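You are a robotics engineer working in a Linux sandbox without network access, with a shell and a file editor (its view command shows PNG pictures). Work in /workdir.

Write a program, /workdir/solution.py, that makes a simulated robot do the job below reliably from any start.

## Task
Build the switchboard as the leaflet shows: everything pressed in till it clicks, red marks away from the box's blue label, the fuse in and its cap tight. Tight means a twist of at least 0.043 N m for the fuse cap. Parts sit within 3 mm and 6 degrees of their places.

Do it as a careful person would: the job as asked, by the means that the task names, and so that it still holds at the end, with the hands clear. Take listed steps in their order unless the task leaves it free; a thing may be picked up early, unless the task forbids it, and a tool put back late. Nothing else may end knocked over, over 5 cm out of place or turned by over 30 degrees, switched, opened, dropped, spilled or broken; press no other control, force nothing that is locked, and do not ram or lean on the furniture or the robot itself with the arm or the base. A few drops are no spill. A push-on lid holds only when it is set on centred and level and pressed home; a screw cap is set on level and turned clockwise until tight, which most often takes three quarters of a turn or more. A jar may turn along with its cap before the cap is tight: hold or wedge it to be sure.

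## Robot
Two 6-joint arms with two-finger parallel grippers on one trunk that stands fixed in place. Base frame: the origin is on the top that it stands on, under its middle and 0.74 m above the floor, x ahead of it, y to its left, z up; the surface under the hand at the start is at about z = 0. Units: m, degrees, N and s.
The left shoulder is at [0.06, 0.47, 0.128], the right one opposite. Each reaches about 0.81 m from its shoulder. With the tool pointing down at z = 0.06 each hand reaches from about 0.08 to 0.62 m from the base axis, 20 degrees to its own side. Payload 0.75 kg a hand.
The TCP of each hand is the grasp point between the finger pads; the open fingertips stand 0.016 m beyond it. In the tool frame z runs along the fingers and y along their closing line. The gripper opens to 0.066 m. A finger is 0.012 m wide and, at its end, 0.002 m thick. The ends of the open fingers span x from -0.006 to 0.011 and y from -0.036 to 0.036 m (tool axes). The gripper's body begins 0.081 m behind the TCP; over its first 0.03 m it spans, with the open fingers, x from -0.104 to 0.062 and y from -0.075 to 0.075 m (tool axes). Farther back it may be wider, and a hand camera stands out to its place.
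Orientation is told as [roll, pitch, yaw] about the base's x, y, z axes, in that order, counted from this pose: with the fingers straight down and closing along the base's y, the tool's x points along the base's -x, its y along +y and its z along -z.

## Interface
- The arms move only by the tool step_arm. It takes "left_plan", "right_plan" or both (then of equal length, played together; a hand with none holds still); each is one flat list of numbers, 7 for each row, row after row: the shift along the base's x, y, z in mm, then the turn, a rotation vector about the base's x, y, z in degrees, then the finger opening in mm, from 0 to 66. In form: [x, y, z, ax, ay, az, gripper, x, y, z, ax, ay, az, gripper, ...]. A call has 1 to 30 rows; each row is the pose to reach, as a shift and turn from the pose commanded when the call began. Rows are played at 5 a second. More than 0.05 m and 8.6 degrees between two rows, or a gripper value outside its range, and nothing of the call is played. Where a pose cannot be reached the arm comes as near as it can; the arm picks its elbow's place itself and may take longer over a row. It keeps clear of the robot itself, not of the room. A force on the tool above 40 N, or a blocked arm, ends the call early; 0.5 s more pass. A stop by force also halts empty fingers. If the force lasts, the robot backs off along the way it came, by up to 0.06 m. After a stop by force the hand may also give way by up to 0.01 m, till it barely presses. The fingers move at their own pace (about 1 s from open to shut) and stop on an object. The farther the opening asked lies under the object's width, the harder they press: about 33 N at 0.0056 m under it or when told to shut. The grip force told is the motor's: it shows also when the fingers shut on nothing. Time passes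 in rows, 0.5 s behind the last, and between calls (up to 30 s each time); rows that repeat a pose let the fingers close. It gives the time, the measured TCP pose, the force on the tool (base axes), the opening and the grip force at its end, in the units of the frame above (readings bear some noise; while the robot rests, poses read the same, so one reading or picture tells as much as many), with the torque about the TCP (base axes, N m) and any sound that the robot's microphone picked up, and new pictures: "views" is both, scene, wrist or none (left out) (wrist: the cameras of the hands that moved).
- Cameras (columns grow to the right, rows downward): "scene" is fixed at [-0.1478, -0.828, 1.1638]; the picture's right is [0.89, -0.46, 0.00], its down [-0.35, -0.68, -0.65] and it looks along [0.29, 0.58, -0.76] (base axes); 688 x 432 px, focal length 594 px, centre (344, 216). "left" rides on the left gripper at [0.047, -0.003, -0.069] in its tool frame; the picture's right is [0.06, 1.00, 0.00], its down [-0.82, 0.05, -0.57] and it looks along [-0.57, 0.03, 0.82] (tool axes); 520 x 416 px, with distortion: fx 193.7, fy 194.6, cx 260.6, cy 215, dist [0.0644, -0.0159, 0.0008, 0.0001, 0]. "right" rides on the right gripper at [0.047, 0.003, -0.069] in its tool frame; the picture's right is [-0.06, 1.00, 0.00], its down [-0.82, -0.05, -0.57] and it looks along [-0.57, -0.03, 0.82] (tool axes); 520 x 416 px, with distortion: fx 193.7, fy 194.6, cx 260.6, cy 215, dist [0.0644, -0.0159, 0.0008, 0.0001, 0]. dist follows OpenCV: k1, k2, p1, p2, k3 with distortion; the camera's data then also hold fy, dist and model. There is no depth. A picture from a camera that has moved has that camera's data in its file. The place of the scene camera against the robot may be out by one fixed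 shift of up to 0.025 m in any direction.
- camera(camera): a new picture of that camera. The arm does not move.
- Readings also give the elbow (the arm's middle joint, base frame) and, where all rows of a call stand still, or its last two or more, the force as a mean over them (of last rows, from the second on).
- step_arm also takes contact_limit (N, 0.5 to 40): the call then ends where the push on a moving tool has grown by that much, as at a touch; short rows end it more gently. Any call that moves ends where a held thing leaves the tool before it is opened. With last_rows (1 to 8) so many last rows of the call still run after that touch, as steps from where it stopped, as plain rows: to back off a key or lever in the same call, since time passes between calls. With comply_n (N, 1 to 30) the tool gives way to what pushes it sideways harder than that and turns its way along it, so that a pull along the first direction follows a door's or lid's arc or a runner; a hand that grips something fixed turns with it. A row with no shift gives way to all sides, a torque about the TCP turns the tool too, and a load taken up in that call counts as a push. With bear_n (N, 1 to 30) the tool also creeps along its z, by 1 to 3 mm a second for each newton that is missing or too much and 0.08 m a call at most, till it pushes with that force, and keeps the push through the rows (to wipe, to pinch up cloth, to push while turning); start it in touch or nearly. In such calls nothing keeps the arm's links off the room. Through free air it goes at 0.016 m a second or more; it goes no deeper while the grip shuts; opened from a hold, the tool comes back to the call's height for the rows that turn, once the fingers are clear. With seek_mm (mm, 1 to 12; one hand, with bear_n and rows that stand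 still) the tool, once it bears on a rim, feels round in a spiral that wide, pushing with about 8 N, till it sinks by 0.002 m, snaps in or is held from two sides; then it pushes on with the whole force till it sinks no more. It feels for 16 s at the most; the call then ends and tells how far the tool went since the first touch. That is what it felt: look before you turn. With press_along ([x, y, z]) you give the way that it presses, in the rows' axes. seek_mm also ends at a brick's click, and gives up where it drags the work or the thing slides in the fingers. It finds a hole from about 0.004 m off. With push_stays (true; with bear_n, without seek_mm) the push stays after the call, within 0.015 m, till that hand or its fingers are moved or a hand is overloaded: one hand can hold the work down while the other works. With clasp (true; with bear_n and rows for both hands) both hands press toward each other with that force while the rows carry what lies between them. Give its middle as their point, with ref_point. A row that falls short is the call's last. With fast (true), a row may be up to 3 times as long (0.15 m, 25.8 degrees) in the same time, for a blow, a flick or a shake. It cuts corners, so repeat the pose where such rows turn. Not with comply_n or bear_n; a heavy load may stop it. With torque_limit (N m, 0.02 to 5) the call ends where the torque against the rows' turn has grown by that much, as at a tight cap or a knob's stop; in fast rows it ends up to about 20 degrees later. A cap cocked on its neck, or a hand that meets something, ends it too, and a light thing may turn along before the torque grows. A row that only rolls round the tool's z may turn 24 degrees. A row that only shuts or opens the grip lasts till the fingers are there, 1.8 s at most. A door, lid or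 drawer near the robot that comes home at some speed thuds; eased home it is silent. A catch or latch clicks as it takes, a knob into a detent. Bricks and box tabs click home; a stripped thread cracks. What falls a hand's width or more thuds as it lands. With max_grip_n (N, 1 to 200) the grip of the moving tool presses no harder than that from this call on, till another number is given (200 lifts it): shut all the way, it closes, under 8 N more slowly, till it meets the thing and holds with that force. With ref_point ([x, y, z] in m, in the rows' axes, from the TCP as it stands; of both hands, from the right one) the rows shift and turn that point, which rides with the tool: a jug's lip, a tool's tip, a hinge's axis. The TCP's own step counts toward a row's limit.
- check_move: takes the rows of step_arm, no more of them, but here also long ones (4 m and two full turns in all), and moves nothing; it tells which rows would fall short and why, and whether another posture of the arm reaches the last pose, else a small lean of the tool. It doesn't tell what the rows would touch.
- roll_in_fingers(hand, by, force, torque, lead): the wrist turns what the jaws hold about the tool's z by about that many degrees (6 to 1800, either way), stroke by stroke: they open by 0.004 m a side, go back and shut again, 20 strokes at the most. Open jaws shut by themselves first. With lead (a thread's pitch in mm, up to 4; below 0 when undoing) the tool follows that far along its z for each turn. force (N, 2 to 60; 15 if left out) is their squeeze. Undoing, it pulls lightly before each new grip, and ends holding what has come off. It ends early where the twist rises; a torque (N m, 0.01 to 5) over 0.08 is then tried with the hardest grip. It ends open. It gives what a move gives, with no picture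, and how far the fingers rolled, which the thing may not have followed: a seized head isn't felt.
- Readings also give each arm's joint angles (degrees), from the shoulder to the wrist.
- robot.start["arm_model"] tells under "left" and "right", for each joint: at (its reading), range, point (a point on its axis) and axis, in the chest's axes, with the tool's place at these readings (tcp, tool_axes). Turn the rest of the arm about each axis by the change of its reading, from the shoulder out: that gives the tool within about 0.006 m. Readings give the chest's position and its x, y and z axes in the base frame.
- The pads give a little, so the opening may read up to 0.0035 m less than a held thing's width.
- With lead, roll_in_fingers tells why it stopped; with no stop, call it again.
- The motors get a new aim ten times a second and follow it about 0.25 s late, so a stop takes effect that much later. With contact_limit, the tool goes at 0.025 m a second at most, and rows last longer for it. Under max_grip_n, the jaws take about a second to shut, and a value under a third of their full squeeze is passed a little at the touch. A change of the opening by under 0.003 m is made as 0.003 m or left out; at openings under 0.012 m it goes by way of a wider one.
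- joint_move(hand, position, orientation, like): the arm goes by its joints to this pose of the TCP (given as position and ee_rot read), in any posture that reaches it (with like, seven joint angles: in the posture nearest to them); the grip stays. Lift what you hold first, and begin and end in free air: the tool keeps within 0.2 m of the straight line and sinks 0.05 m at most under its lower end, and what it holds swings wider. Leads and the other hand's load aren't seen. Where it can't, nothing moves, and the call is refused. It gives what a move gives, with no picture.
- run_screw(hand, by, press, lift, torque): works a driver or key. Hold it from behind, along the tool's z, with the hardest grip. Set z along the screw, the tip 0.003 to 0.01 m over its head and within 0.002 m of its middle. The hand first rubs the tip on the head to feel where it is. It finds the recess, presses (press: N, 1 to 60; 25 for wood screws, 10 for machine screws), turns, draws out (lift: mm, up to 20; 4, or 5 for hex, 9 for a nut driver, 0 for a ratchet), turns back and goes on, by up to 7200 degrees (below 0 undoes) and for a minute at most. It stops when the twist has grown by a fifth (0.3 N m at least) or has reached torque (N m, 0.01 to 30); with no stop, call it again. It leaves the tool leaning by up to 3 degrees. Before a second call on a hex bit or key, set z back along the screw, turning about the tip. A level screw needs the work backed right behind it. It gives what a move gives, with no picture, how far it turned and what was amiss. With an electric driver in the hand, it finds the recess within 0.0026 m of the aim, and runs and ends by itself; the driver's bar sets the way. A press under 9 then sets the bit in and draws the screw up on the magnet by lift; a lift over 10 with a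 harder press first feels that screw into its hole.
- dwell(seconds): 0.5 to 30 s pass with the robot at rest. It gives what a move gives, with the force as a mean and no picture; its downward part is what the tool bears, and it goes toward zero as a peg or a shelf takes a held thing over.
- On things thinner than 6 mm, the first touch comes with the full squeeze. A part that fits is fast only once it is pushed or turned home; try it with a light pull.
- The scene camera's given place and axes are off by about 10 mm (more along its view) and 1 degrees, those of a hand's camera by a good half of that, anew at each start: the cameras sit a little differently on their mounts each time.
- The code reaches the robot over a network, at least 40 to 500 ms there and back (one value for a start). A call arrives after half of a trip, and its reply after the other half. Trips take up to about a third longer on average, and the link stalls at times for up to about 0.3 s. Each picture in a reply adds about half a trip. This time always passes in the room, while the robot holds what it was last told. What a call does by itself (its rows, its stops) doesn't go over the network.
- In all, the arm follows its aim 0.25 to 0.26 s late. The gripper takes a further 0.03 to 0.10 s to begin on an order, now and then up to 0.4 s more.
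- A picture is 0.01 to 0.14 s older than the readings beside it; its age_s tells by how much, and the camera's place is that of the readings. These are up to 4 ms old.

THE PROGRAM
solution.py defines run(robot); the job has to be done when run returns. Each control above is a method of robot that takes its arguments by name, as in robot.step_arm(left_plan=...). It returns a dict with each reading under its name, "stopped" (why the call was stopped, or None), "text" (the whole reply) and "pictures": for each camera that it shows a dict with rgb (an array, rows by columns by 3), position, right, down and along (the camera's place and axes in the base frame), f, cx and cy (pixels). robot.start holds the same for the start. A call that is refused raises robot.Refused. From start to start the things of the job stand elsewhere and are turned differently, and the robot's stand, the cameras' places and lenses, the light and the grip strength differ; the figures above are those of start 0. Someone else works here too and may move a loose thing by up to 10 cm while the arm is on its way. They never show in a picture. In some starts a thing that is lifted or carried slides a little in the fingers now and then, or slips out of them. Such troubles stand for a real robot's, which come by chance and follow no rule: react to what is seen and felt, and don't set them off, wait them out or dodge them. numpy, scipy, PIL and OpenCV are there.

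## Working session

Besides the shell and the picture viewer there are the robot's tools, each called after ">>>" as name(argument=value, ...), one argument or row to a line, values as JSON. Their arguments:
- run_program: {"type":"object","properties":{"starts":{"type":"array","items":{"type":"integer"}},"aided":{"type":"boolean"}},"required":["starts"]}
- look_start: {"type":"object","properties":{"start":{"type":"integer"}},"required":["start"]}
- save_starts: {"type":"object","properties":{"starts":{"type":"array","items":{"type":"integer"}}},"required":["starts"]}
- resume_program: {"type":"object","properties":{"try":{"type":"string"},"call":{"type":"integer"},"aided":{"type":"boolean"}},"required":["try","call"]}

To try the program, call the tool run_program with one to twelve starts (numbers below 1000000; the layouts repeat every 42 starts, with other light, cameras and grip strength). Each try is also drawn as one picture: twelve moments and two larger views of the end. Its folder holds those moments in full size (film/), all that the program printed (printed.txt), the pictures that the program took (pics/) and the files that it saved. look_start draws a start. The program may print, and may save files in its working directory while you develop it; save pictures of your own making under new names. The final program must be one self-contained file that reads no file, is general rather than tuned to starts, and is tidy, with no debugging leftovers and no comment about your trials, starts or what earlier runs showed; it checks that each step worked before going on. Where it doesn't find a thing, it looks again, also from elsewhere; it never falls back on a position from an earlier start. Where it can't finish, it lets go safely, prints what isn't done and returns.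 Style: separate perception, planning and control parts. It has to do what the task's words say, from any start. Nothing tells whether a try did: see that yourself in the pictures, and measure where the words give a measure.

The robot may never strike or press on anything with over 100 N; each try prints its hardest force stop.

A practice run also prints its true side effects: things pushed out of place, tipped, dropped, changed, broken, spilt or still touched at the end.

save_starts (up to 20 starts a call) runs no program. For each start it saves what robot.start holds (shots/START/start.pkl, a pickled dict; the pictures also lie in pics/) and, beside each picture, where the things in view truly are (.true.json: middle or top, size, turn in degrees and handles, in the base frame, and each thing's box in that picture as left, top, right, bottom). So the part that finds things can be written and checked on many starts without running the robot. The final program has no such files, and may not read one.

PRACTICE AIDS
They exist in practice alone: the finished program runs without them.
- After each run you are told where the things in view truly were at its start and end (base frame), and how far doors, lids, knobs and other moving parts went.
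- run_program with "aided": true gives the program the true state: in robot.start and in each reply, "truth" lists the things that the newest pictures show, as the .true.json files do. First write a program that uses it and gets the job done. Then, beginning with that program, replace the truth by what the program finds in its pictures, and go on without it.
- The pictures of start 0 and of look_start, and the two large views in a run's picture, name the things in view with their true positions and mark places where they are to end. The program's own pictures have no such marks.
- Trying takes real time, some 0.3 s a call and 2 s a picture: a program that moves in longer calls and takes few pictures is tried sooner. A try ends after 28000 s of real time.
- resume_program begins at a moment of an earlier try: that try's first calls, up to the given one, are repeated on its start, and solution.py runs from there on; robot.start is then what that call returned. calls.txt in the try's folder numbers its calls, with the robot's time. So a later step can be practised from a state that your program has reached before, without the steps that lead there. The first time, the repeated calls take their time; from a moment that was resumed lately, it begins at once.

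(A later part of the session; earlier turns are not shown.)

```bash
cd /workdir; cat src/60_job.py src/50_control.py
```

```text
# ======================================================================================================
# The job
# ======================================================================================================

HALF_TURNS, ANY_TURN = (planar(0, 0, np.arange(0, 360, step) * DEG) for step in (180, 30))
PRESS_FORCES = (10, 15, 20, 24, 28, 32, 35, 35)
PRESS_SPOTS = {'switch': [(0, 0, 33.5)], 'fuse holder': [(0, 0, NECK_TOP)], 'pilot light': [(0, 0, 32)],
               'bell push': [(0, 0, 33.3)], 'regulator': [(0, -9, FACE_HEIGHT)], 'socket': [(0, 0, FACE_HEIGHT)],
               'frame': [(x, 0, 8) for x in (0, 30, -30)], 'knob': [(0, 0, KNOB_HEIGHT)]}
KIT = [kind for kind, _ in SLOTS] + ['frame', 'frame', 'knob', 'fuse', 'fuse cap']


class Job:
    """The leaflet's steps, each tried again where it goes wrong."""

    def __init__(self, robot):
        self.worker = Worker(robot)
        self.world, self.planner = self.worker.world, self.worker.planner
        self.fitted, self.twists, self.earlier_clicks = {}, [], 0

    def candidates(self, kind):
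        """The loose parts that lie on the box and may be of this kind, or else that seem to be, or else that may be."""
        parts = [thing for thing in self.world.things if kind in thing.kinds and thing not in self.fitted.values()
                 and (thing.kind == kind or thing.kind_margin < SURE)]
        in_the_way = [part for part in parts if part.fallen and apply(part.pose, part.shape.middle)[2] > 30]
        return in_the_way or [part for part in parts if part.kind == kind and part.kind_margin > SURE / 3] or parts

    def all_known(self, kind):
        """Whether the map holds as many parts with this kind's outline as the kit has."""
        kinds = LOOKALIKES[kind][0]
        return sum(thing.kind in kinds for thing in self.world.things) >= sum(other in kinds for other in KIT)

    def choose(self, kind):
        """A loose part that is surely of this kind."""
        worker = self.worker
        if not self.all_known(kind):
            worker.search(kind, lambda: self.all_known(kind))
        if not self.candidates(kind):
            for thing in self.world.things:
                if kind in thing.kinds and thing.parent is None:
                    thing.forget_votes()
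        for _ in range(20):
            if not self.candidates(kind) and not worker.search(kind, lambda: self.candidates(kind)):
                break
            part = min(self.candidates(kind), key=lambda part: (
                part.parent is None, -part.certainty, -(part.parent or part).best_fit))
            if part.certainty < SURE and part.parent is None:
                worker.inspect(part, SURE)
            if part.kind == kind and part.certainty > SURE / 2 and part in self.world.things:
                return part
            if part in self.world.things and (part.certainty < SURE / 2 or part.fallen):
                worker.bring(part)
        raise Missing(f'no {kind} was found')

    def settle(self, part, pose, doubt):
        """Finds how high a part sits in the box, which is thought to be at a pose. Tells whether it was seen."""
        worker, world = self.worker, self.world
        world.put(part, pose, spread((0.3, 0.3, doubt), 0.5), world.box)
        return world.measure(worker.look_at_box(worker.busy), part)

    def leave(self, name, *guesses):
        """Lets go of the load in the box, and makes sure that it is there."""
        self.fitted[name] = self.worker.load
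        self.worker.release(8)
        self.world.put(self.fitted[name], guesses[0][0], spread(1, 1), self.world.box)
        self.worker.rise(self.worker.busy, 25)
        self.verify(name, *guesses)

    def verify(self, name, *guesses):
        """Makes sure that a part is in the box, at one of these (pose, doubt) pairs."""
        part, tried = self.fitted[name], []
        while not any(self.settle(part, *guess) for guess in guesses):
            middle = apply(self.world.pose_of(part), part.shape.high * Z)
            if len(tried) > 1 or not self.worker.look_at(middle, tried, without=[part]):
                self.forget(name)

    def forget(self, name):
        part = self.fitted.pop(name)
        self.world.lose(part, self.world.pose_of(part)[:3, 3])
        raise Trouble(f'the {part.kind} is not where it was left')

    def fit_module(self, number):
        kind, seat = SLOTS[number]
        worker, world = self.worker, self.world
        if number not in self.fitted:
            part = self.choose(kind)
            spins = HALF_TURNS[:part.shape.turns]
            goals = np.array([shift(height * Z) @ seat @ spin for height in (5, 9, 13) for spin in spins])
            goal = worker.bring(part, world.box, goals, np.repeat([0, 0.7, 2], len(spins)))
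            stop = goal[2, 3] - seat[2, 3]
            height = worker.insert(world.box, goal, BODY_HEIGHT - stop, (10, 12, 14, 17, 20, 20))
            note('  let go at', height + stop)  #D
            self.leave(number, (shift(height * Z) @ goal, 4), (shift((1 - stop) * Z) @ goal, 1.5))
            note('  rest', mm(inverse(seat) @ part.pose))  #D
            if not world.face_is_right(part):
                del self.fitted[number]
                part.forget_votes()
                worker.bring(part)
                raise Trouble(f'what was taken for the {kind} has another face')
        self.press_home(number, seat @ planar(0, 0, np.pi * (self.fitted[number].pose[0, 0] < 0)))

    def clicked(self):
        return self.worker.clicks() > self.earlier_clicks

    def press_home(self, name, seat):
        """Presses a part till it clicks. Unless it does so, or sits flush after all, it counts as loose."""
        part = self.fitted[name]
        for spot in (3 * PRESS_SPOTS[part.kind])[:3]:
            if not self.clicked():
                self.worker.push_home(part, spot, part.pose[2, 3] - seat[2, 3] + 1, PRESS_FORCES)
                seen = self.settle(part, seat, 1.5) or self.settle(part, shift(5 * Z) @ seat, 4)
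                note('  pushed', part.kind, seen, self.clicked(), mm(inverse(seat) @ part.pose))  #D
        if not self.clicked() and part.pose[2, 3] - seat[2, 3] > 0.8:
            del self.fitted[name]
            raise Trouble(f'the {part.kind} did not click')
        note('  SEATED', name, part.kind, self.clicked(), mm(inverse(seat) @ part.pose))  #D
        self.world.put(part, seat, spread(0.2, 0.3), self.world.box)

    def press_on(self, name, kind, host, seats, entry):
        """Sets a frame or the knob on and presses it home, in the grip or else with the fingertips."""
        worker, world = self.worker, self.world
        in_box = inverse(world.box.pose) @ world.pose_of(host)
        if name not in self.fitted:
            goal = worker.bring(self.choose(kind), host, seats, np.zeros(len(seats)))
            worker.insert(host, goal, entry, (8, 10), 1.3)
            if not self.clicked():
                worker.bear(worker.busy, worker.hand_for(host, goal), PRESS_FORCES)
            self.leave(name, (in_box @ goal, 1.5))
        self.press_home(name, max(in_box @ seats, key=lambda seat: seat[:3, 0] @ self.fitted[name].pose[:3, 0]))

    def fit_frame(self, number):
        self.press_on(f'frame {number}', 'frame', self.world.box, FRAME_SEATS[number] @ HALF_TURNS, 9)

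    def fit_knob(self):
        self.press_on('knob', 'knob', self.fitted[REGULATOR], FACE_SEAT[None], SHAFT_TOP - FACE_HEIGHT)

    def fit_fuse(self):
        worker, world, holder = self.worker, self.world, self.fitted[HOLDER]
        if 'fuse' in self.fitted:
            return self.verify('fuse', (holder.pose @ FUSE_SEAT, 1))
        part = self.choose('fuse')
        ends = np.array([np.eye(4), rigid(turn(np.pi * Y), 32 * Z)])
        goals = (shift(2 * Z) @ FUSE_SEAT @ ANY_TURN[:, None] @ ends).reshape(-1, 4, 4)
        goal = worker.bring(part, holder, goals, np.zeros(len(goals)))
        if goal[2, 2] < 0:
            goal = goal @ ends[1]
            world.put(part, part.pose @ ends[1], IN_HAND, part.parent)
        worker.insert(holder, goal, NECK_TOP - goal[2, 3], lead_in=1.8)
        self.leave('fuse', (holder.pose @ FUSE_SEAT, 1))
        note('  SEATED fuse', mm(inverse(holder.pose @ FUSE_SEAT) @ part.pose))  #D

    def plan_stroke(self, grips, hands):
        """The hand for a stroke of the cap, its first pose in the holder's frame, and the number of steps."""
        holder = self.fitted[HOLDER]
        inside = [self.fitted[name] for name in (HOLDER, 'fuse', 'cap') if name in self.fitted]
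        hand, poses = self.planner.stroke(self.world.pose_of(holder) @ CAP_ON_NECK, grips, hands, inside)
        note('  stroke', hand, len(poses) * 8, poses[0][:3, 2])  #D
        return hand, CAP_ON_NECK @ poses[0], len(poses) - 1

    def seat_cap(self):
        """Sets the cap on its neck and keeps hold of it. Tells by how many steps it can be turned in that grip."""
        worker, holder, cap = self.worker, self.fitted[HOLDER], self.choose('fuse cap')
        worker.bring(cap, holder, CAP_ON_NECK @ ANY_TURN, np.zeros(len(ANY_TURN)))
        hand, grip, steps = self.plan_stroke([inverse(cap.pose)], [cap.parent])
        goal = shift(-Z) @ grip @ cap.pose
        worker.travel(hand, shift(HOVER * Z) @ worker.hand_for(holder, goal))
        worker.look(hand)
        worker.insert(holder, goal, 13, lead_in=1.8)
        self.fitted['cap'], self.twists, worker.load = cap, [], None
        self.world.put(cap, holder.pose @ CAP_ON_NECK, spread(0.5, 1), self.world.box)
        return steps

    def regrip_cap(self):
        hand, grip, steps = self.plan_stroke(TURNING_GRIPS, HANDS)
        if not self.worker.grip_cap(self.fitted[HOLDER], grip, hand):
            self.worker.leave_cap()
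            self.forget('cap')
        return steps

    def fit_cap(self):
        worker, holder, tight = self.worker, self.fitted[HOLDER], False
        while not tight:
            if len(self.twists) * TURNING_STEP > 6 * 2 * np.pi:
                raise Trouble('the cap does not get tight')
            steps = self.regrip_cap() if 'cap' in self.fitted else self.seat_cap()
            try:
                tight = worker.turn_cap(self.world.pose_of(holder)[:3, 3], steps, self.twists)
            finally:
                worker.leave_cap()
        cap, seat = self.fitted['cap'], holder.pose @ FACE_SEAT
        self.verify('cap', (seat, 1.5))
        note('  SEATED cap', len(self.twists) * 8, mm(inverse(seat) @ cap.pose))  #D
        if cap.pose[2, 3] - seat[2, 3] > 1.2:
            raise Trouble('the cap is tight but stands proud')

    def persist(self, step):
        """Tries a step till it works. Gives None then, or else the last trouble."""
        self.earlier_clicks, tries, last = self.worker.clicks(), 9, None
        while tries > 0:
            try:
                if last:
                    self.worker.recover()
                step()
                return None
            except self.worker.troubles as trouble:
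                note('TROUBLE', trouble)  #D
                last, tries = trouble, tries - (4 if isinstance(trouble, Missing) else 1)
        return last

    def steps(self):
        """The leaflet's steps, each with its name."""
        yield 'finding the parts', self.worker.survey
        for number, (kind, _) in enumerate(SLOTS):
            yield f'module {number + 1} ({kind})', functools.partial(self.fit_module, number)
        for number in range(len(FRAME_SEATS)):
            yield f'cover frame {number + 1}', functools.partial(self.fit_frame, number)
        yield from (('knob', self.fit_knob), ('fuse', self.fit_fuse), ('fuse cap', self.fit_cap))

    def work(self, steps):
        """Takes the steps in their order, as far as they work, and leaves the hands clear."""
        for done, (_, step) in enumerate(steps):
            trouble = self.persist(step)
            if trouble:
                print(f'Stopped: {trouble}. Not done:', ', '.join(name for name, _ in steps[done:]))
                break
            checkpoint(str(len(steps) - done - 1), self)  #D
        self.worker.withdraw()


def run(robot):
    job = Job(robot)
    job.work(list(job.steps()))
# ======================================================================================================
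# Control
# ======================================================================================================

FRICTION_BAND = np.array([0.13, 0.62, 0.39, 0.13, 0.18, 0.17]) * DEG
SAG = np.array([0, 0.115, 0.105, 0.6, 0.45, 0]) * DEG
STIFFNESS = np.array([100, 360, 400, 60, 125, 15]) * 1000.0  # N mm per radian


class Arm:
    """Moves one arm by its joint readings, and makes up for the friction and sag of its joints."""

    def __init__(self, robot, hand):
        self.robot, self.hand, self.reply = robot, hand, robot.start
        self.jaws, self.band = OPEN, FRICTION_BAND.copy()
        self.command, self.moves = self.aim(self.joints, 0), 0
        self.casts, self.clicks = [], 0

    def reading(self, name):
        return np.array(self.reply[f'{self.hand}_{name}'], float)

    @property
    def pose(self):
        rotation = Rotation.from_euler('xyz', self.reading('ee_rot'), degrees=True).as_matrix()
        return rigid(rotation @ DOWN, 1000 * self.reading('position'))

    @property
    def joints(self):
        return solve_joints(self.hand, self.pose)

    @property
    def opening(self):
        return 1000 * float(self.reading('opening'))

    @property
    def force(self):
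        return self.reading('wrist_force')

    @property
    def roll_torque(self):
        """The torque against a clockwise turn of the tool about its z, which only the last joint's friction blurs."""
        return -self.reading('torque') @ self.pose[:3, 2]

    def aim(self, joints, way):
        """The pose to command so that the joints, moving these ways, come to these angles."""
        load = gravity_load(self.hand, joints)
        band = self.band * np.maximum(1, load / 7.5)
        return chain(self.hand, joints - SAG * load + way * band)[0]

    def rows(self, poses):
        turns = rotvec(poses[:, :3, :3] @ self.command[:3, :3].T) / DEG
        for last, this in zip(turns, turns[1:]):
            if norm(this - last) > norm(this - 360 * unit(this) - last):
                this -= 360 * unit(this)
        return np.c_[poses[:, :3, 3] - self.command[:3, 3], turns, np.full(len(poses), self.jaws)].ravel().tolist()

    def play(self, poses, **options):
        """Commands these poses one after the other, and tells whether all of them were played."""
        rows, last = [], self.command
        for pose in poses:
            gap = untwist(inverse(last) @ pose)
            count = int(max(norm(gap[:3]) / 45, norm(gap[3:]) / (8.2 * DEG))) + 1
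            rows.extend(blend(last, pose, np.arange(1, count + 1) / count))
            last = pose
        rows = np.array(rows)
        while len(rows):
            near = norm(rotvec(rows[:30, :3, :3] @ self.command[:3, :3].T)) < 150 * DEG
            count = len(near) if near.all() else near.argmin()
            self.reply = self.robot.step_arm(**{f'{self.hand}_plan': self.rows(rows[:count])}, **options)
            self.clicks += any(word in self.reply['text'] for word in ('snap', 'click'))
            note('    heard', extra(self.reply)) if 'heard' in self.reply['text'] else 0  #D
            if self.reply['stopped'] or 'out of reach' in self.reply['text']:
                note('stop', self.hand, extra(self.reply))  #D
                self.command, self.moves = self.aim(self.joints, 0), 0
                return False
            self.command, rows = rows[count - 1], rows[count:]
        return True

    def follow(self, path, free=False):
        """Takes the joints along a path of angles, and leaves them at rest in the middle of their friction.

        What they fall short by teaches their friction, and where the robot's own command stands. A wide miss is
        taken at its word only where the path ends in free air.
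        """
        path, before = np.array(path), self.joints
        steps = np.diff(np.vstack([before, path]), axis=0)
        ways = np.sign(steps) * (np.abs(steps) > 0.03 * DEG / len(path))
        poses = list(self.aim(path, ways))
        if not self.play(poses + [poses[-1]] * 2 + [self.aim(path[-1], 0)]):
            return False
        short = (path[-1] - self.joints) * np.abs(ways[-1])
        meant, reached = chain(self.hand, np.array([path[-1], path[-1] - short]))[0]
        miss = untwist(inverse(meant) @ reached)
        size = max(norm(miss[:3]) / 6, norm(miss[3:]) / (1.5 * DEG))
        note('   WIDE', self.hand, free, self.moves, miss / [1, 1, 1, DEG, DEG, DEG], short / DEG) if size > 1 else 0  #D
        self.moves = min(self.moves + 1, 2 if free and size > 1.5 else 4)
        self.command = self.command @ twist(miss / max(self.moves, size * self.moves ** 2 / 5))
        if size < 1.5:
            self.band = np.clip(self.band + 0.07 * np.clip(short * ways[-1], -1.5 * DEG, 1.5 * DEG) * (0.3, 1, 1, 0, 0, 0),
                                0.7 * FRICTION_BAND, 1.5 * FRICTION_BAND)
        return True

    def press(self, joints, way, force=np.zeros(3)):
        """Aims the joints at these angles and, through their springs, adds a force at the fingertips."""
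        moves = apply(chain(self.hand, joints + 1e-6 * np.eye(6))[0], TIP) - apply(chain(self.hand, joints)[0], TIP)
        pose = self.aim(joints + moves @ force / 1e-6 / STIFFNESS, way)
        return self.play([blend(self.command, pose, 0.5), pose, pose, pose])

    def set_jaws(self, opening):
        self.jaws = float(np.clip(opening, 0, OPEN))
        self.play([self.command] * 2)

    def view(self):
        self.play([self.command], views='wrist')
        view = View(self.reply['pictures'][self.hand], self.hand, self.joints, self.opening, self.casts)
        self.casts = (self.casts + [view.cast])[:18]
        return view
```

```bash
cd /workdir; sed -n 1,270p src/35_world.py
```

```text
# ======================================================================================================
# Perception: the map of the things, and the arms' errors
# ======================================================================================================

def spread(shifts, turns):
    """A covariance from standard deviations in mm and degrees."""
    return np.diag(np.r_[np.broadcast_to(shifts, 3), np.broadcast_to(turns, 3) * DEG] ** 2.0)


def turned(covariance, rotation):
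    """A covariance in its parent's axes, told in those of a frame that is turned so."""
    both_parts = np.kron(np.eye(2), rotation[:3, :3].T)
    return both_parts @ covariance @ both_parts.T


# An arm's errors: its joints' zeros, the flex of joints 2 to 5, the pose of its base and that of its hand.
ARM_DOUBT = np.r_[np.array([1.2, 1.2, 1, 2.2, 2.2, 3, 0.12, 0.12, 0.4, 0.4]) * DEG,
                  5, 5, 4, np.full(3, 0.9 * DEG), 0.8, 0.5, 0.8, np.full(3, 0.3 * DEG)]
ARM_DRIFT = np.r_[np.array([0.01, 0.01, 0.01, 0.02, 0.02, 0.02]) * DEG, np.zeros(4), 0.05, 0.05, 0.05, np.zeros(9)]
HAND_OFFSET = np.array([0.9, 0, 0.6, 0, -0.2 * DEG, 0])
PICTURE_NOISE = spread(0.15, 0.07)
SLIDE, TUMBLE = spread((4, 0.7, 4), (2, 10, 2)), spread((3, 3, 5), (10, 10, 6))
NUDGE = spread((1.5, 1.5, 0.2), (0.3, 0.3, 3))
SURE, MOST_VOTES = 60, 150


def ways_round(turns, height=None):
    """The ways in which a part fits its own outline: turned about its axis and, given its height, end for end."""
    ways = planar(0, 0, np.arange(turns) * 2 * np.pi / turns)
    return ways if height is None else np.concatenate([ways, ways @ rigid(turn(np.pi * Y), height * Z)])


# Kinds that share an outline, and the ways round in which they fit it.
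LOOKALIKES = {kind: (kinds, ways) for kinds, ways in (
    (NARROW, ways_round(2)), (WIDE, ways_round(4)), (['knob'], ways_round(18, 16.1)), (['fuse cap'], ways_round(1, 17.8)),
    (['box'], ways_round(2)), (['frame'], ways_round(1)), (['fuse'], ways_round(1)), (['block'], ways_round(1))) for kind in kinds}
# What a patch of colour may be: its classes, its height, its least and greatest area, and the kinds.
CLUES = [((WHITE,), 22, 110, 4200, ('fuse holder', 'regulator')), ((WARM,), 10, 500, 3800, ('frame', 'block')),
         ((DARK, SLATE, RED), 12, 170, 1300, ('knob', 'fuse cap')), ((WHITE,), 4, 50, 330, ('fuse',))]


class Thing:
    """A part. Its pose is told from its parent: the table (None), another thing, or a hand."""

    def __init__(self, kind, cells, fallen):
        self.kind, self.cells = kind, cells
        self.pose, self.parent, self.seen_in, self.best_fit, self.fallen = np.eye(4), None, None, 0.0, fallen
        self.kinds, self.ways = LOOKALIKES[kind]
        self.way = 0
        self.forget_votes()

    @property
    def shape(self):
        return SHAPES[self.kind]

    @property
    def kind_margin(self):
        best = np.sort(self.votes.max(1))
        return best[-1] - best[-2] if len(best) > 1 else np.inf

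    @property
    def turn_margin(self):
        votes = self.votes[self.kinds.index(self.kind)]
        unlike = (self.ways[:, 2, 2] < 0) | (self.ways[:, 1, 1] < 0.2) & (self.shape.turns == 1)
        return votes[self.way] - votes[unlike].max(initial=-np.inf)

    @property
    def certainty(self):
        return min(self.kind_margin, self.turn_margin)

    def forget_votes(self):
        self.votes = np.zeros((len(self.kinds), 1)) - 1000 * (self.ways[:, 2, 2] < 0) * (not self.fallen)

    def ballot(self, view, seen, others):
        """How far each kind and way round falls behind the best in one picture, where the thing is seen so."""
        support = variant_support(view, [(SHAPES[kind], seen @ way) for kind in self.kinds for way in self.ways], others)
        support -= support.max()
        return MOST_VOTES * np.tanh(support / MOST_VOTES).reshape(self.votes.shape)


class World:
    """One Kalman filter over the arms' errors and the things' poses, fed by the hand cameras."""

    def __init__(self):
        count = len(ARM_DOUBT)
        self.errors = {hand: np.r_[np.zeros(count - 6), HAND_OFFSET] for hand in HANDS}
        self.arm_cells = {hand: np.arange(count) + count * k for k, hand in enumerate(HANDS)}
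        self.covariance = np.diag(np.tile(ARM_DOUBT, 2) ** 2)
        self.mounts, self.things, self.box = dict(CAMERA_MOUNT), [], None
        self.last_loss, self.riddles, self.fuse_in_block = None, [], True

    def hand_pose(self, hand, joints, errors=None):
        """Where the hand truly is at these joint readings."""
        errors = self.errors[hand] if errors is None else errors
        flex = np.zeros(errors.shape[:-1] + (6,))
        flex[..., 1:5] = errors[..., 6:10]
        pose = chain(hand, joints + errors[..., :6] + flex * gravity_load(hand, joints))[0]
        return self._base(hand, errors) @ pose @ twist(errors[..., 16:])

    def joints_for(self, hand, poses):
        """The joint readings at which the hand is truly at these poses."""
        errors = self.errors[hand]
        joints = solve_joints(hand, inverse(self._base(hand, errors)) @ poses @ inverse(twist(errors[16:]))) - errors[:6]
        return joints - np.r_[0, errors[6:10], 0] * gravity_load(hand, joints)

    @staticmethod
    def _base(hand, errors):
        return shift(SHOULDER[hand]) @ twist(errors[..., 10:16]) @ shift(-SHOULDER[hand])

    def camera(self, view):
        return self.hand_pose(view.hand, view.joints) @ self.mounts[view.hand]

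    def pose_of(self, thing):
        """The pose on the table of a thing that isn't held."""
        return thing.pose if thing.parent is None else self.pose_of(thing.parent) @ thing.pose

    def standing(self):
        return [thing for thing in self.things if thing.parent not in HANDS]

    def add(self, kind, pose, covariance=None, parent=None, fallen=False):
        taken = {thing.cells[0] for thing in self.things}
        first = next(cell for cell in itertools.count(2 * len(ARM_DOUBT), 6) if cell not in taken)
        self.covariance = np.pad(self.covariance, (0, max(0, first + 6 - len(self.covariance))))
        thing = Thing(kind, np.arange(first, first + 6), fallen)
        self.things.append(thing)
        self.put(thing, pose, covariance, parent, fallen)
        return thing

    def put(self, thing, pose, covariance=None, parent=None, fallen=False):
        """Starts a thing's pose anew. The covariance is in the parent's axes; by default it lies on the table."""
        if covariance is None:
            covariance = spread((25, 25, 0.25), (0.4, 0.4, 25))
        thing.pose, thing.parent, thing.fallen = pose, parent, fallen
        self.covariance[thing.cells] = self.covariance[:, thing.cells] = 0
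        self.loosen(thing, covariance)

    def loosen(self, thing, covariance):
        free = np.r_[np.ones(5), 1 if thing.shape.turns < 12 else 0.01]
        self.covariance[np.ix_(thing.cells, thing.cells)] += turned(covariance, thing.pose) * np.outer(free, free)

    def remove(self, thing):
        self.things = [other for other in self.things if thing not in (other, other.parent)]

    def lose(self, thing, place):
        self.remove(thing)
        self.last_loss = place * (1, 1, 0)

    def forget_certainty(self):
        """Keeps the estimates but not the trust in them, so that the first pictures can be weighed again."""
        self.covariance[:] = 0
        for cells in self.arm_cells.values():
            self.covariance[cells, cells] = ARM_DOUBT ** 2
        self.put(self.box, self.box.pose, spread((25, 25, 0.05), (0.03, 0.03, 10)))

    def in_camera(self, view, thing):
        if thing.parent == view.hand:
            return inverse(self.mounts[view.hand]) @ thing.pose
        return inverse(self.camera(view)) @ self.pose_of(thing)

    def scene(self, view, without=()):
        """The things and the robot's footings as (shape, pose in the camera's frame) pairs."""
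        back = inverse(self.camera(view))
        return [(thing.shape, self.in_camera(view, thing) if thing.parent == view.hand else back @ self.pose_of(thing))
                for thing in self.things if thing not in without and thing.parent in (view.hand, None, *self.things)
                ] + [(shape, back @ pose) for shape, pose in FOOTINGS]

    def _sensitivity(self, view, thing, seen):
        """How a thing's pose in the camera's frame goes with the filter's state, and the noise beside that."""
        slope = np.zeros((6, len(self.covariance)))
        slope[:, thing.cells] = np.eye(6)
        distance = norm(apply(seen, thing.shape.middle))
        blur, sight = distance / view.focal[0], unit(apply(seen, thing.shape.middle)) @ seen[:3, :3]
        noise = spread(0.05 + 0.15 * blur, (0.04 + 0.25 * blur) / thing.shape.radius / DEG)
        noise[:3, :3] += np.outer(sight, sight) * (0.25 * blur * distance / thing.shape.radius) ** 2
        if thing.parent not in HANDS:
            if thing.parent is not None:
                slope[:, thing.parent.cells] = adjoint(inverse(thing.pose))
            errors = self.errors[view.hand]
            nudged = self.hand_pose(view.hand, view.joints, errors + 1e-5 * np.eye(len(errors)))
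            moves = untwist(inverse(self.hand_pose(view.hand, view.joints)) @ nudged).T / 1e-5
            lever = adjoint(inverse(self.mounts[view.hand] @ seen))
            slope[:, self.arm_cells[view.hand]] = -lever @ moves
            noise += lever @ PICTURE_NOISE @ lever.T
        return slope, noise

    def doubt(self, view, thing):
        """The covariance of a thing's pose in the camera's frame."""
        slope, noise = self._sensitivity(view, thing, self.in_camera(view, thing))
        return slope @ self.covariance @ slope.T + 2 * noise

    def _correct(self, view, thing, fit):
        expected = self.in_camera(view, thing)
        slope, noise = self._sensitivity(view, thing, expected)
        shared = self.covariance @ slope.T
        gain = np.linalg.inv(np.eye(6) + fit.information @ (slope @ shared + noise))
        change = shared @ gain @ (fit.information @ untwist(inverse(expected) @ fit.pose) + fit.pull)
        self.covariance -= shared @ gain @ fit.information @ shared.T
        self.covariance = (self.covariance + self.covariance.T) / 2
        for hand, cells in self.arm_cells.items():
            self.errors[hand] = self.errors[hand] + change[cells]
        for other in self.things:
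            other.pose = other.pose @ twist(change[other.cells])
        thing.seen_in, thing.best_fit = view, max(thing.best_fit, fit.score)

    def _vote(self, view, thing, fit, others):
        """Weighs the kinds and ways round that a thing may have. Where it takes over another, it tells the turn."""
        if thing.certainty > 3 * MOST_VOTES:
            return None
        thing.votes += thing.ballot(view, fit.pose, others)
        if thing.votes.max() < thing.votes[thing.kinds.index(thing.kind), thing.way] + 0.5:
            return None
        kind, thing.way = np.unravel_index(thing.votes.argmax(), thing.votes.shape)
        spin = thing.ways[thing.way]
        thing.kind, thing.pose, thing.ways = thing.kinds[kind], thing.pose @ spin, inverse(spin) @ thing.ways
        change = adjoint(inverse(spin))
        self.covariance[thing.cells] = change @ self.covariance[thing.cells]
        self.covariance[:, thing.cells] = self.covariance[:, thing.cells] @ change.T
        return spin

    def measure(self, view, thing, guess=None, search=None):
        """Fits a thing where it is expected, or at a guess. Where that holds, the filter learns from it."""
        others, up = self.scene(view, [thing]), self.camera(view)[2, :3]
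        if guess is None:
            guess = self.in_camera(view, thing)
        fit = EdgeFit(view, thing.shape, guess, self.doubt(view, thing) if search is None else search, others, up)
        if fit.score > 0.3:
            spin = self._vote(view, thing, fit, others) if thing.parent is None else None
            if spin is not None:
                nearby = turned(spread(1, (1, 1, 8 if thing.kind == 'knob' else 1)), np.eye(3))
                fit = EdgeFit(view, thing.shape, fit.pose @ spin, nearby, others, up)
        likeness = Likeness(view, thing.shape, fit.pose, others)
        found = (fit.score > 0.45 and likeness.inside > 0.12 and fit.score + likeness.inside / 2 > 0.8
                 and fit.length > (12 if thing.kind == 'fuse' else 25))
        note('   measure', thing.kind, found, 'score', fit.score, 'len', int(fit.length), 'in', likeness.inside, 'shown', likeness.shown, 'd', untwist(inverse(self.in_camera(view, thing)) @ fit.pose) / [1, 1, 1, DEG, DEG, DEG]) if VERBOSE or not found else 0  #D
        if found:
            askew = mark_angle(view, fit.pose) if thing.kind == 'knob' else None
            if askew is not None:
                note('   mark', askew / DEG, untwist(inverse(self.in_camera(view, thing)) @ fit.pose)[5] / DEG + askew / DEG)  #D
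                fit.turn_by(askew)
            self._correct(view, thing, fit)
        return found

    def face_is_right(self, part):
        """Whether the last picture of a part in the box bears out its kind and the side of its mark."""
        view = part.seen_in
        votes = part.ballot(view, self.in_camera(view, part), self.scene(view, [part]))
        note('  face', part.kind, votes.round().tolist(), part.way)  #D
        return votes[part.kinds.index(part.kind), part.way] > -SURE

    def measure_contents(self, view):
        """Measures the parts in the box that are in view. Tells whether most are where they should be."""
        parts = [part for part in self.things if part.parent is self.box
                 and Likeness(view, part.shape, self.in_camera(view, part), self.scene(view, [part])).shown > 0.2]
        return sum(self.measure(view, part) for part in parts) > max(len(parts) / 2, 1)

    def track(self, view, thing):
        """Measures a held part, which may have slid, or a fallen one, which may lie tilted.

        It is taken to do so only where that fits the picture clearly better.
        """
        self.loosen(thing, spread(0.1, 0.1))
        guess, others, up = self.in_camera(view, thing), self.scene(view, [thing]), self.camera(view)[2, :3]
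        play, known = TUMBLE if thing.fallen else SLIDE, self.doubt(view, thing)
        still, *moved = (EdgeFit(view, thing.shape, guess, known + scale * turned(play, thing.pose), others, up)
                         for scale in (0, 0.1, 1))
        best = max(moved, key=lambda fit: fit.score)
        if best.score < 0.72 or best.score < still.score + 0.08 + 0.4 * (1 - best.score):
            return self.measure(view, thing)
        note('   SLID', thing.kind, thing.fallen, still.score, best.score, mm(inverse(guess) @ best.pose))  #D
        self.loosen(thing, play)
```

```bash
cd /workdir; sed -n 270,520p src/35_world.py
```

```text
        self.loosen(thing, play)
        return self.measure(view, thing, best.pose, turned(play, thing.pose) / 25)

    def prepare(self, view):
        view.hide_fingers(self.mounts[view.hand])
        cells = self.arm_cells[view.hand]
        self.covariance[cells, cells] += ARM_DRIFT ** 2

    def sweep(self, view, reach=420, lost=None):
        """Checks all loose things in a picture, drops those that are gone and adds those that are new.

        Parts like a lost kind may rest in any way.
        """
        doubted = []
        for thing in sorted(self.things, key=lambda thing: -thing.shape.radius):
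            if thing.parent is not None or thing not in self.things:
                continue
            seen = self.in_camera(view, thing)
            if norm(seen[:3, 3]) > reach + 2 * thing.shape.radius or apply(seen, thing.shape.corners)[:, 2].max() < 50:
                continue
            likeness = Likeness(view, thing.shape, seen, self.scene(view, [thing]))
            if likeness.shown < {'box': 0.06, 'frame': 0.25}.get(thing.kind, 0.7):
                continue
            if (self.track if thing.fallen else self.measure)(view, thing) or thing is self.box:
                continue
            if likeness.bare > 0.75:
                note('  gone', thing.kind, thing.pose[:3, 3])  #D
                self.lose(thing, thing.pose[:3, 3])
                continue
            self.loosen(thing, NUDGE)
            if likeness.inside < 0.6 or not self.measure(view, thing):
                doubted.append(thing)
        self.discover(view, doubted, reach, lost)

    def unexplained(self, view, without=()):
        """The pixels' classes, with -1 where a known thing or a finger shows."""
        mask = np.zeros(view.labels.shape, np.uint8)
        for shape, pose in self.scene(view, without)[:-len(FOOTINGS)]:
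            for corners in shape.solids:
                corners = apply(pose, corners)
                if corners[:, 2].min() > 10:
                    cv2.fillConvexPoly(mask, cv2.convexHull(np.rint(view.project(corners)).astype(np.int32)), 1)
        return np.where((cv2.dilate(mask, np.ones((5, 5), np.uint8)) > 0) | view.hidden, -1, view.labels)

    def patches(self, view, labels, classes, height, reach):
        """The patches of these classes on the table: each one's middle, area, share of table round it, and
        whether it is cut off by a finger or the picture's edge."""
        camera, out_of_sight = self.camera(view), np.pad(view.hidden[2:-2, 2:-2], 2, constant_values=True)
        mask = cv2.morphologyEx(np.isin(labels, classes).astype(np.uint8), cv2.MORPH_OPEN, np.ones((2, 2), np.uint8))
        numbers = ndimage.label(mask)[0]
        for number, area in enumerate(ndimage.find_objects(numbers), 1):
            area = tuple(slice(max(part.start - 6, 0), part.stop + 6) for part in area)
            patch = numbers[area] == number
            if patch.sum() < 25:
                continue
            rays = view.rays(np.argwhere(patch)[:, ::-1] + (area[1].start, area[0].start)) @ camera[:3, :3].T
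            depth = (camera[2, 3] - height) / np.maximum(-rays[:, 2], 0.05)
            middle = np.average(camera[:3, 3] + rays * depth[:, None], axis=0, weights=depth ** 3)
            ring = labels[area][ndimage.binary_dilation(patch, iterations=5) & ~patch]
            cut = out_of_sight[area][ndimage.binary_dilation(patch, iterations=2)].sum() > 8
            distance = norm(middle - camera[:3, 3])
            if distance < min(reach, 2.2 * (camera[2, 3] - height)) and -90 < middle[0] < 740:
                yield middle, (depth ** 3).sum() / (camera[2, 3] - height) / view.focal.prod(), np.mean(ring <= TABLE), cut

    def discover(self, view, doubted, reach, lost):
        labels, fallen = self.unexplained(view, doubted), LOOKALIKES[lost][0] if lost else ()
        for classes, height, least, most, kinds in CLUES[:None if lost == 'fuse' else -1]:
            for seed, area, free, cut in list(self.patches(view, labels, classes, height, reach)):
                room = min(norm(seed[:2] - base) - radius for base, radius in FEET)
                if not least < area < most or free < 0.25 or room < 0:
                    continue
                self.riddles += [seed] if room > 15 else []
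                if cut and 'frame' not in kinds:
                    continue
                camera = self.camera(view)
                options = [match_template(view, labels, camera, SHAPES[kind], rest, seed, 8 + SHAPES[kind].radius / 2)
                           + (kind,) for kind in kinds for rest in likely_rests(kind, kind in fallen)]
                options.sort(key=lambda option: -option[0])
                for worth, pose, kind in options[:2]:
                    if worth > max(0.5 * least, 0.75 * options[0][0]) and self._adopt(view, kind, pose, doubted, kind in fallen):
                        labels = self.unexplained(view, doubted)
                        break

    def _adopt(self, view, kind, pose, doubted, fallen):
        """Takes a guessed thing into the map if its edges and colours bear it out."""
        camera, shape, others = self.camera(view), SHAPES[kind], self.scene(view, doubted)
        search = turned(spread((2.5, 2.5, 1.5), (0.7, 0.7, 170 / shape.radius)), pose)
        fit = EdgeFit(view, shape, inverse(camera) @ pose, search, others, camera[2, :3])
        likeness = Likeness(view, shape, fit.pose, others)
        middle = apply(camera @ fit.pose, shape.middle)
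        clashes = [thing for thing in self.standing() if thing.kind != 'frame' != kind
                   and thing.shape.distance(apply(inverse(self.pose_of(thing)), middle)) < 0.4 * min(shape.high - shape.low)
                   or thing.kind == 'frame' == kind and norm(self.pose_of(thing)[:3, 3] - middle) < 40]
        good = (fit.score > 0.5 and likeness.inside > 0.55 and fit.score + likeness.inside > 1.3
                and likeness.around > 0.6 and likeness.shown > (0.55 if kind == 'frame' else 0.85))
        note('  adopt?', kind, good, middle.round(), 'score', fit.score, 'in', likeness.inside, 'around', likeness.around, 'shown', likeness.shown, len(clashes)) if VERBOSE or good else 0  #D
        if not good or any(thing not in doubted for thing in clashes):
            return False
        for thing in clashes:
            self.remove(thing)
        thing = self.add(kind, pose, fallen=fallen)
        if not self.measure(view, thing, fit.pose, search / 4):
            self.remove(thing)
            return False
        if kind == 'block' and self.fuse_in_block:
            self.add('fuse', FUSE_IN_BLOCK, spread(0.5, 1.5), thing)
        return True

    def gaps_about(self, place, cell=2.0):
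        """A function that tells how far points near a place are from the table and the things; below zero inside them."""
        corner, size = place * (1, 1, 0) - (170, 170, 5), np.array([171, 171, 56])
        points = lattice(*map(np.arange, size)) * cell + corner
        solid = points[:, 2] < 0
        for shape, pose in [(thing.shape, self.pose_of(thing)) for thing in self.standing()] + FOOTINGS:
            if norm(pose[:2, 3] - place[:2]) < 200 + shape.radius:
                local = apply(inverse(pose), points)
                near = np.flatnonzero(((local > shape.low) & (local < shape.high)).all(1))
                solid[near] |= shape.gap(local[near]) < 0
        solid = solid.reshape(size)
        gaps = cell * np.where(solid, 0.5 - ndimage.distance_transform_edt(solid), ndimage.distance_transform_edt(~solid) - 0.5)
        return lambda some: gaps[tuple(np.moveaxis(np.clip(np.rint((some - corner) / cell).astype(int), 0, size - 1), -1, 0))]

    def guess_fallen(self, views, kind, place, room):
        """The best pose for a part that lies anyhow near a place, on or against other things, or None.

        room tells how far points are from what is unknown.
        """
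        fallen_case(self, views, (kind, place))  #D
        shape, gaps, random = SHAPES[kind], self.gaps_about(place), np.random.default_rng(0)
        places = random.uniform((-130, -130, 0), (130, 130, 95), (400000, 3)) + place * (1, 1, 0)
        places = places[(gaps(places) > 0) & (gaps(places) < min(1.5 * shape.radius, 40)) & (room(places) > 15)]
        if len(views) < 3 or len(places) < 1000:
            return None
        backdrops = [Backdrop(view, self.camera(view), self.scene(view)) for view in views]
        poses, worths = fit_to_backdrops(backdrops, shape, places, gaps, random)
        if kind in ('knob', 'fuse cap'):
            level = np.concatenate([shape.rests[:1], planar(0, 0, np.arange(0, 180, 22.5) * DEG) @ shape.rests[1]])
            level = rigid(level[:, :3, :3], apply(poses[worths.argmax()], shape.middle)) @ shift(-shape.middle)
            poses, worths = np.concatenate([poses, level]), np.r_[worths, np.full(len(level), worths.max())]
        search = spread(1, 50 / shape.radius)
        edges = np.mean([[EdgeFit(view, shape, inverse(self.camera(view)) @ pose, search, self.scene(view), self.camera(view)[2, :3]).score
                          for pose in poses] for view in views[-5:]], 0)
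        best = np.argmax(edges + np.minimum(worths, 1) / 3)
        note('  FALLEN?', kind, len(views), worths[best], edges[best], 'middle', apply(poses[best], shape.middle), 'tilt', np.arccos(poses[best, 2, 2]) / DEG)  #D
        return poses[best] if worths[best] > 0.05 and edges[best] > 0.35 else None

    def add_fallen(self, kind, pose, views):
        """Takes a fallen part into the map if most of these pictures bear it out."""
        if SHAPES[kind].turns == 12:
            pose = pose @ planar(0, 0, heading(-pose[2, :3]))
        thing = self.add(kind, pose, spread(1.5, 100 / SHAPES[kind].radius), fallen=True)
        if sum(self.track(view, thing) for view in views) <= len(views) / 2 or thing.best_fit < 0.75:
            self.remove(thing)

    def open_riddles(self):
        """The places where patches were seen that no known thing explains, those seen most often first."""
        seeds, places = np.reshape(self.riddles, (-1, 3)), []
        for thing in self.standing():
            seeds = seeds[thing.shape.distance(apply(inverse(self.pose_of(thing)), seeds)) > 12]
        while len(seeds):
            near = norm(seeds[:, None] - seeds) < 20
            group = near[near.sum(1).argmax()]
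            places.append(seeds[group].mean(0))
            seeds = seeds[norm(seeds - places[-1]) > 45]
        return places

    def refind_box(self, view):
        """Looks for the box, with all that is in it, round where it was."""
        parts = [thing for thing in self.things if self.box in (thing, thing.parent)]
        camera, before = self.camera(view), self.box.pose
        shape = Shape([(paint, apply(inverse(before) @ self.pose_of(part), corners)) for part in parts
                       for paint, corners in zip(part.shape.paints, part.shape.solids)], [], spacing=3.0)
        labels = np.where(view.hidden, -1, view.labels)
        pose = match_template(view, labels, camera, shape, np.eye(4), before[:3, 3], 110)[1]
        pose = pose @ planar(0, 0, np.pi * (pose[:3, 0] @ before[:3, 0] < 0))
        fit = EdgeFit(view, shape, inverse(camera) @ pose, spread((5, 5, 3), (1, 1, 3)), [], camera[2, :3])
        note('  refind', fit.score, mm(inverse(before) @ pose))  #D
        if fit.score < 0.55:
            return False
        self.put(self.box, pose, spread((15, 15, 0.05), (0.03, 0.03, 8)))
        for thing in self.things:
            if thing.parent is None and thing is not self.box and self.box.shape.distance(apply(inverse(pose), thing.pose[:3, 3])) < 5:
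                self.remove(thing)
        return self.measure(view, self.box, fit.pose, spread(1, 0.5))

    def find_box(self, view):
        """The best fit of the box to the greatest patch of its plate's colour, as (worth, pose), or None."""
        labels = np.where(view.hidden, -1, view.labels)
        patches = [patch for patch in self.patches(view, labels, (SLATE,), PLATE_TOP, 600)
                   if 4000 < patch[1] < 35000 and 60 < patch[0][0] < 600]
        if patches:
            seed = max(patches, key=lambda patch: patch[1])[0]
            return match_template(view, labels, self.camera(view), SHAPES['box'], np.eye(4), seed, 50)

    def fix_box(self, view, pose):
        """Fits the box from a rough pose in this picture. Neighbouring fits are tried, as its slots repeat."""
        camera, shape = self.camera(view), SHAPES['box']
        others = self.scene(view, [thing for thing in self.things if self.box in (thing, thing.parent)])
        search = spread((5, 5, 8), (3, 3, 3))
        fits = [EdgeFit(view, shape, inverse(camera) @ pose @ planar(x, 0, yaw), search, others, camera[2, :3])
                for x, yaw in ((0, 0), (-12, 0), (12, 0), (0, np.pi))[:3 if self.box else 4]]
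        best = max(fits, key=lambda fit: fit.score)
        note('  fix_box', [round(float(f.score), 2) for f in fits])  #D
        if best.score < 0.55:
            return False
        if self.box is None:
            flat = camera @ best.pose
            self.box = self.add('box', planar(*flat[:2, 3], heading(flat[:, 0])), spread((40, 40, 0.05), (0.03, 0.03, 15)))
        return self.measure(view, self.box, best.pose, spread(1, 0.5))


FEET = [(np.zeros(2), 55)] + [(SHOULDER[hand][:2], 100) for hand in HANDS]


def likely_rests(kind, fallen):
    """The ways of resting that look different: those in which parts are laid out, or all."""
    rests = SHAPES[kind].rests
    if kind == 'fuse':
        return rests[1:]
    if len(rests) == 6:
        return [rests[k] for k in ((0, 1, 3, 5) if fallen else (0, 1) if kind in NARROW else (0,))]
    return rests[:2 if fallen else 1]


def learn_world(world, views):
    """Finds the box, learns the arms' errors from it, and then maps the other things."""
    for view in views:
        world.prepare(view)
    guesses = [(*guess, view) for view in views for guess in [world.find_box(view)] if guess]
    guesses.sort(key=lambda guess: -guess[0])
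    good = []
    for worth, pose, view in guesses:
        if world.box is not None:
            if sum(other.hand == view.hand for other in good) > 1:
                pose = world.box.pose
            else:
                pose = world.find_box(view)[1]
                pose = pose @ planar(0, 0, np.pi * (pose[:3, 0] @ world.box.pose[:3, 0] < 0))
                if norm(pose[:3, 3] - world.box.pose[:3, 3]) > 110 or pose[:3, 0] @ world.box.pose[:3, 0] < 0.9:
                    continue
        if worth > 6000 and world.fix_box(view, pose):
            good.append(view)
    if {view.hand for view in good} != set(HANDS):
        return False
    seen = [world.in_camera(view, world.box) for view in good]
    world.forget_certainty()
    for view, guess in zip(good, seen):
        world.measure(view, world.box, guess, spread(2, 1))
    return True
```

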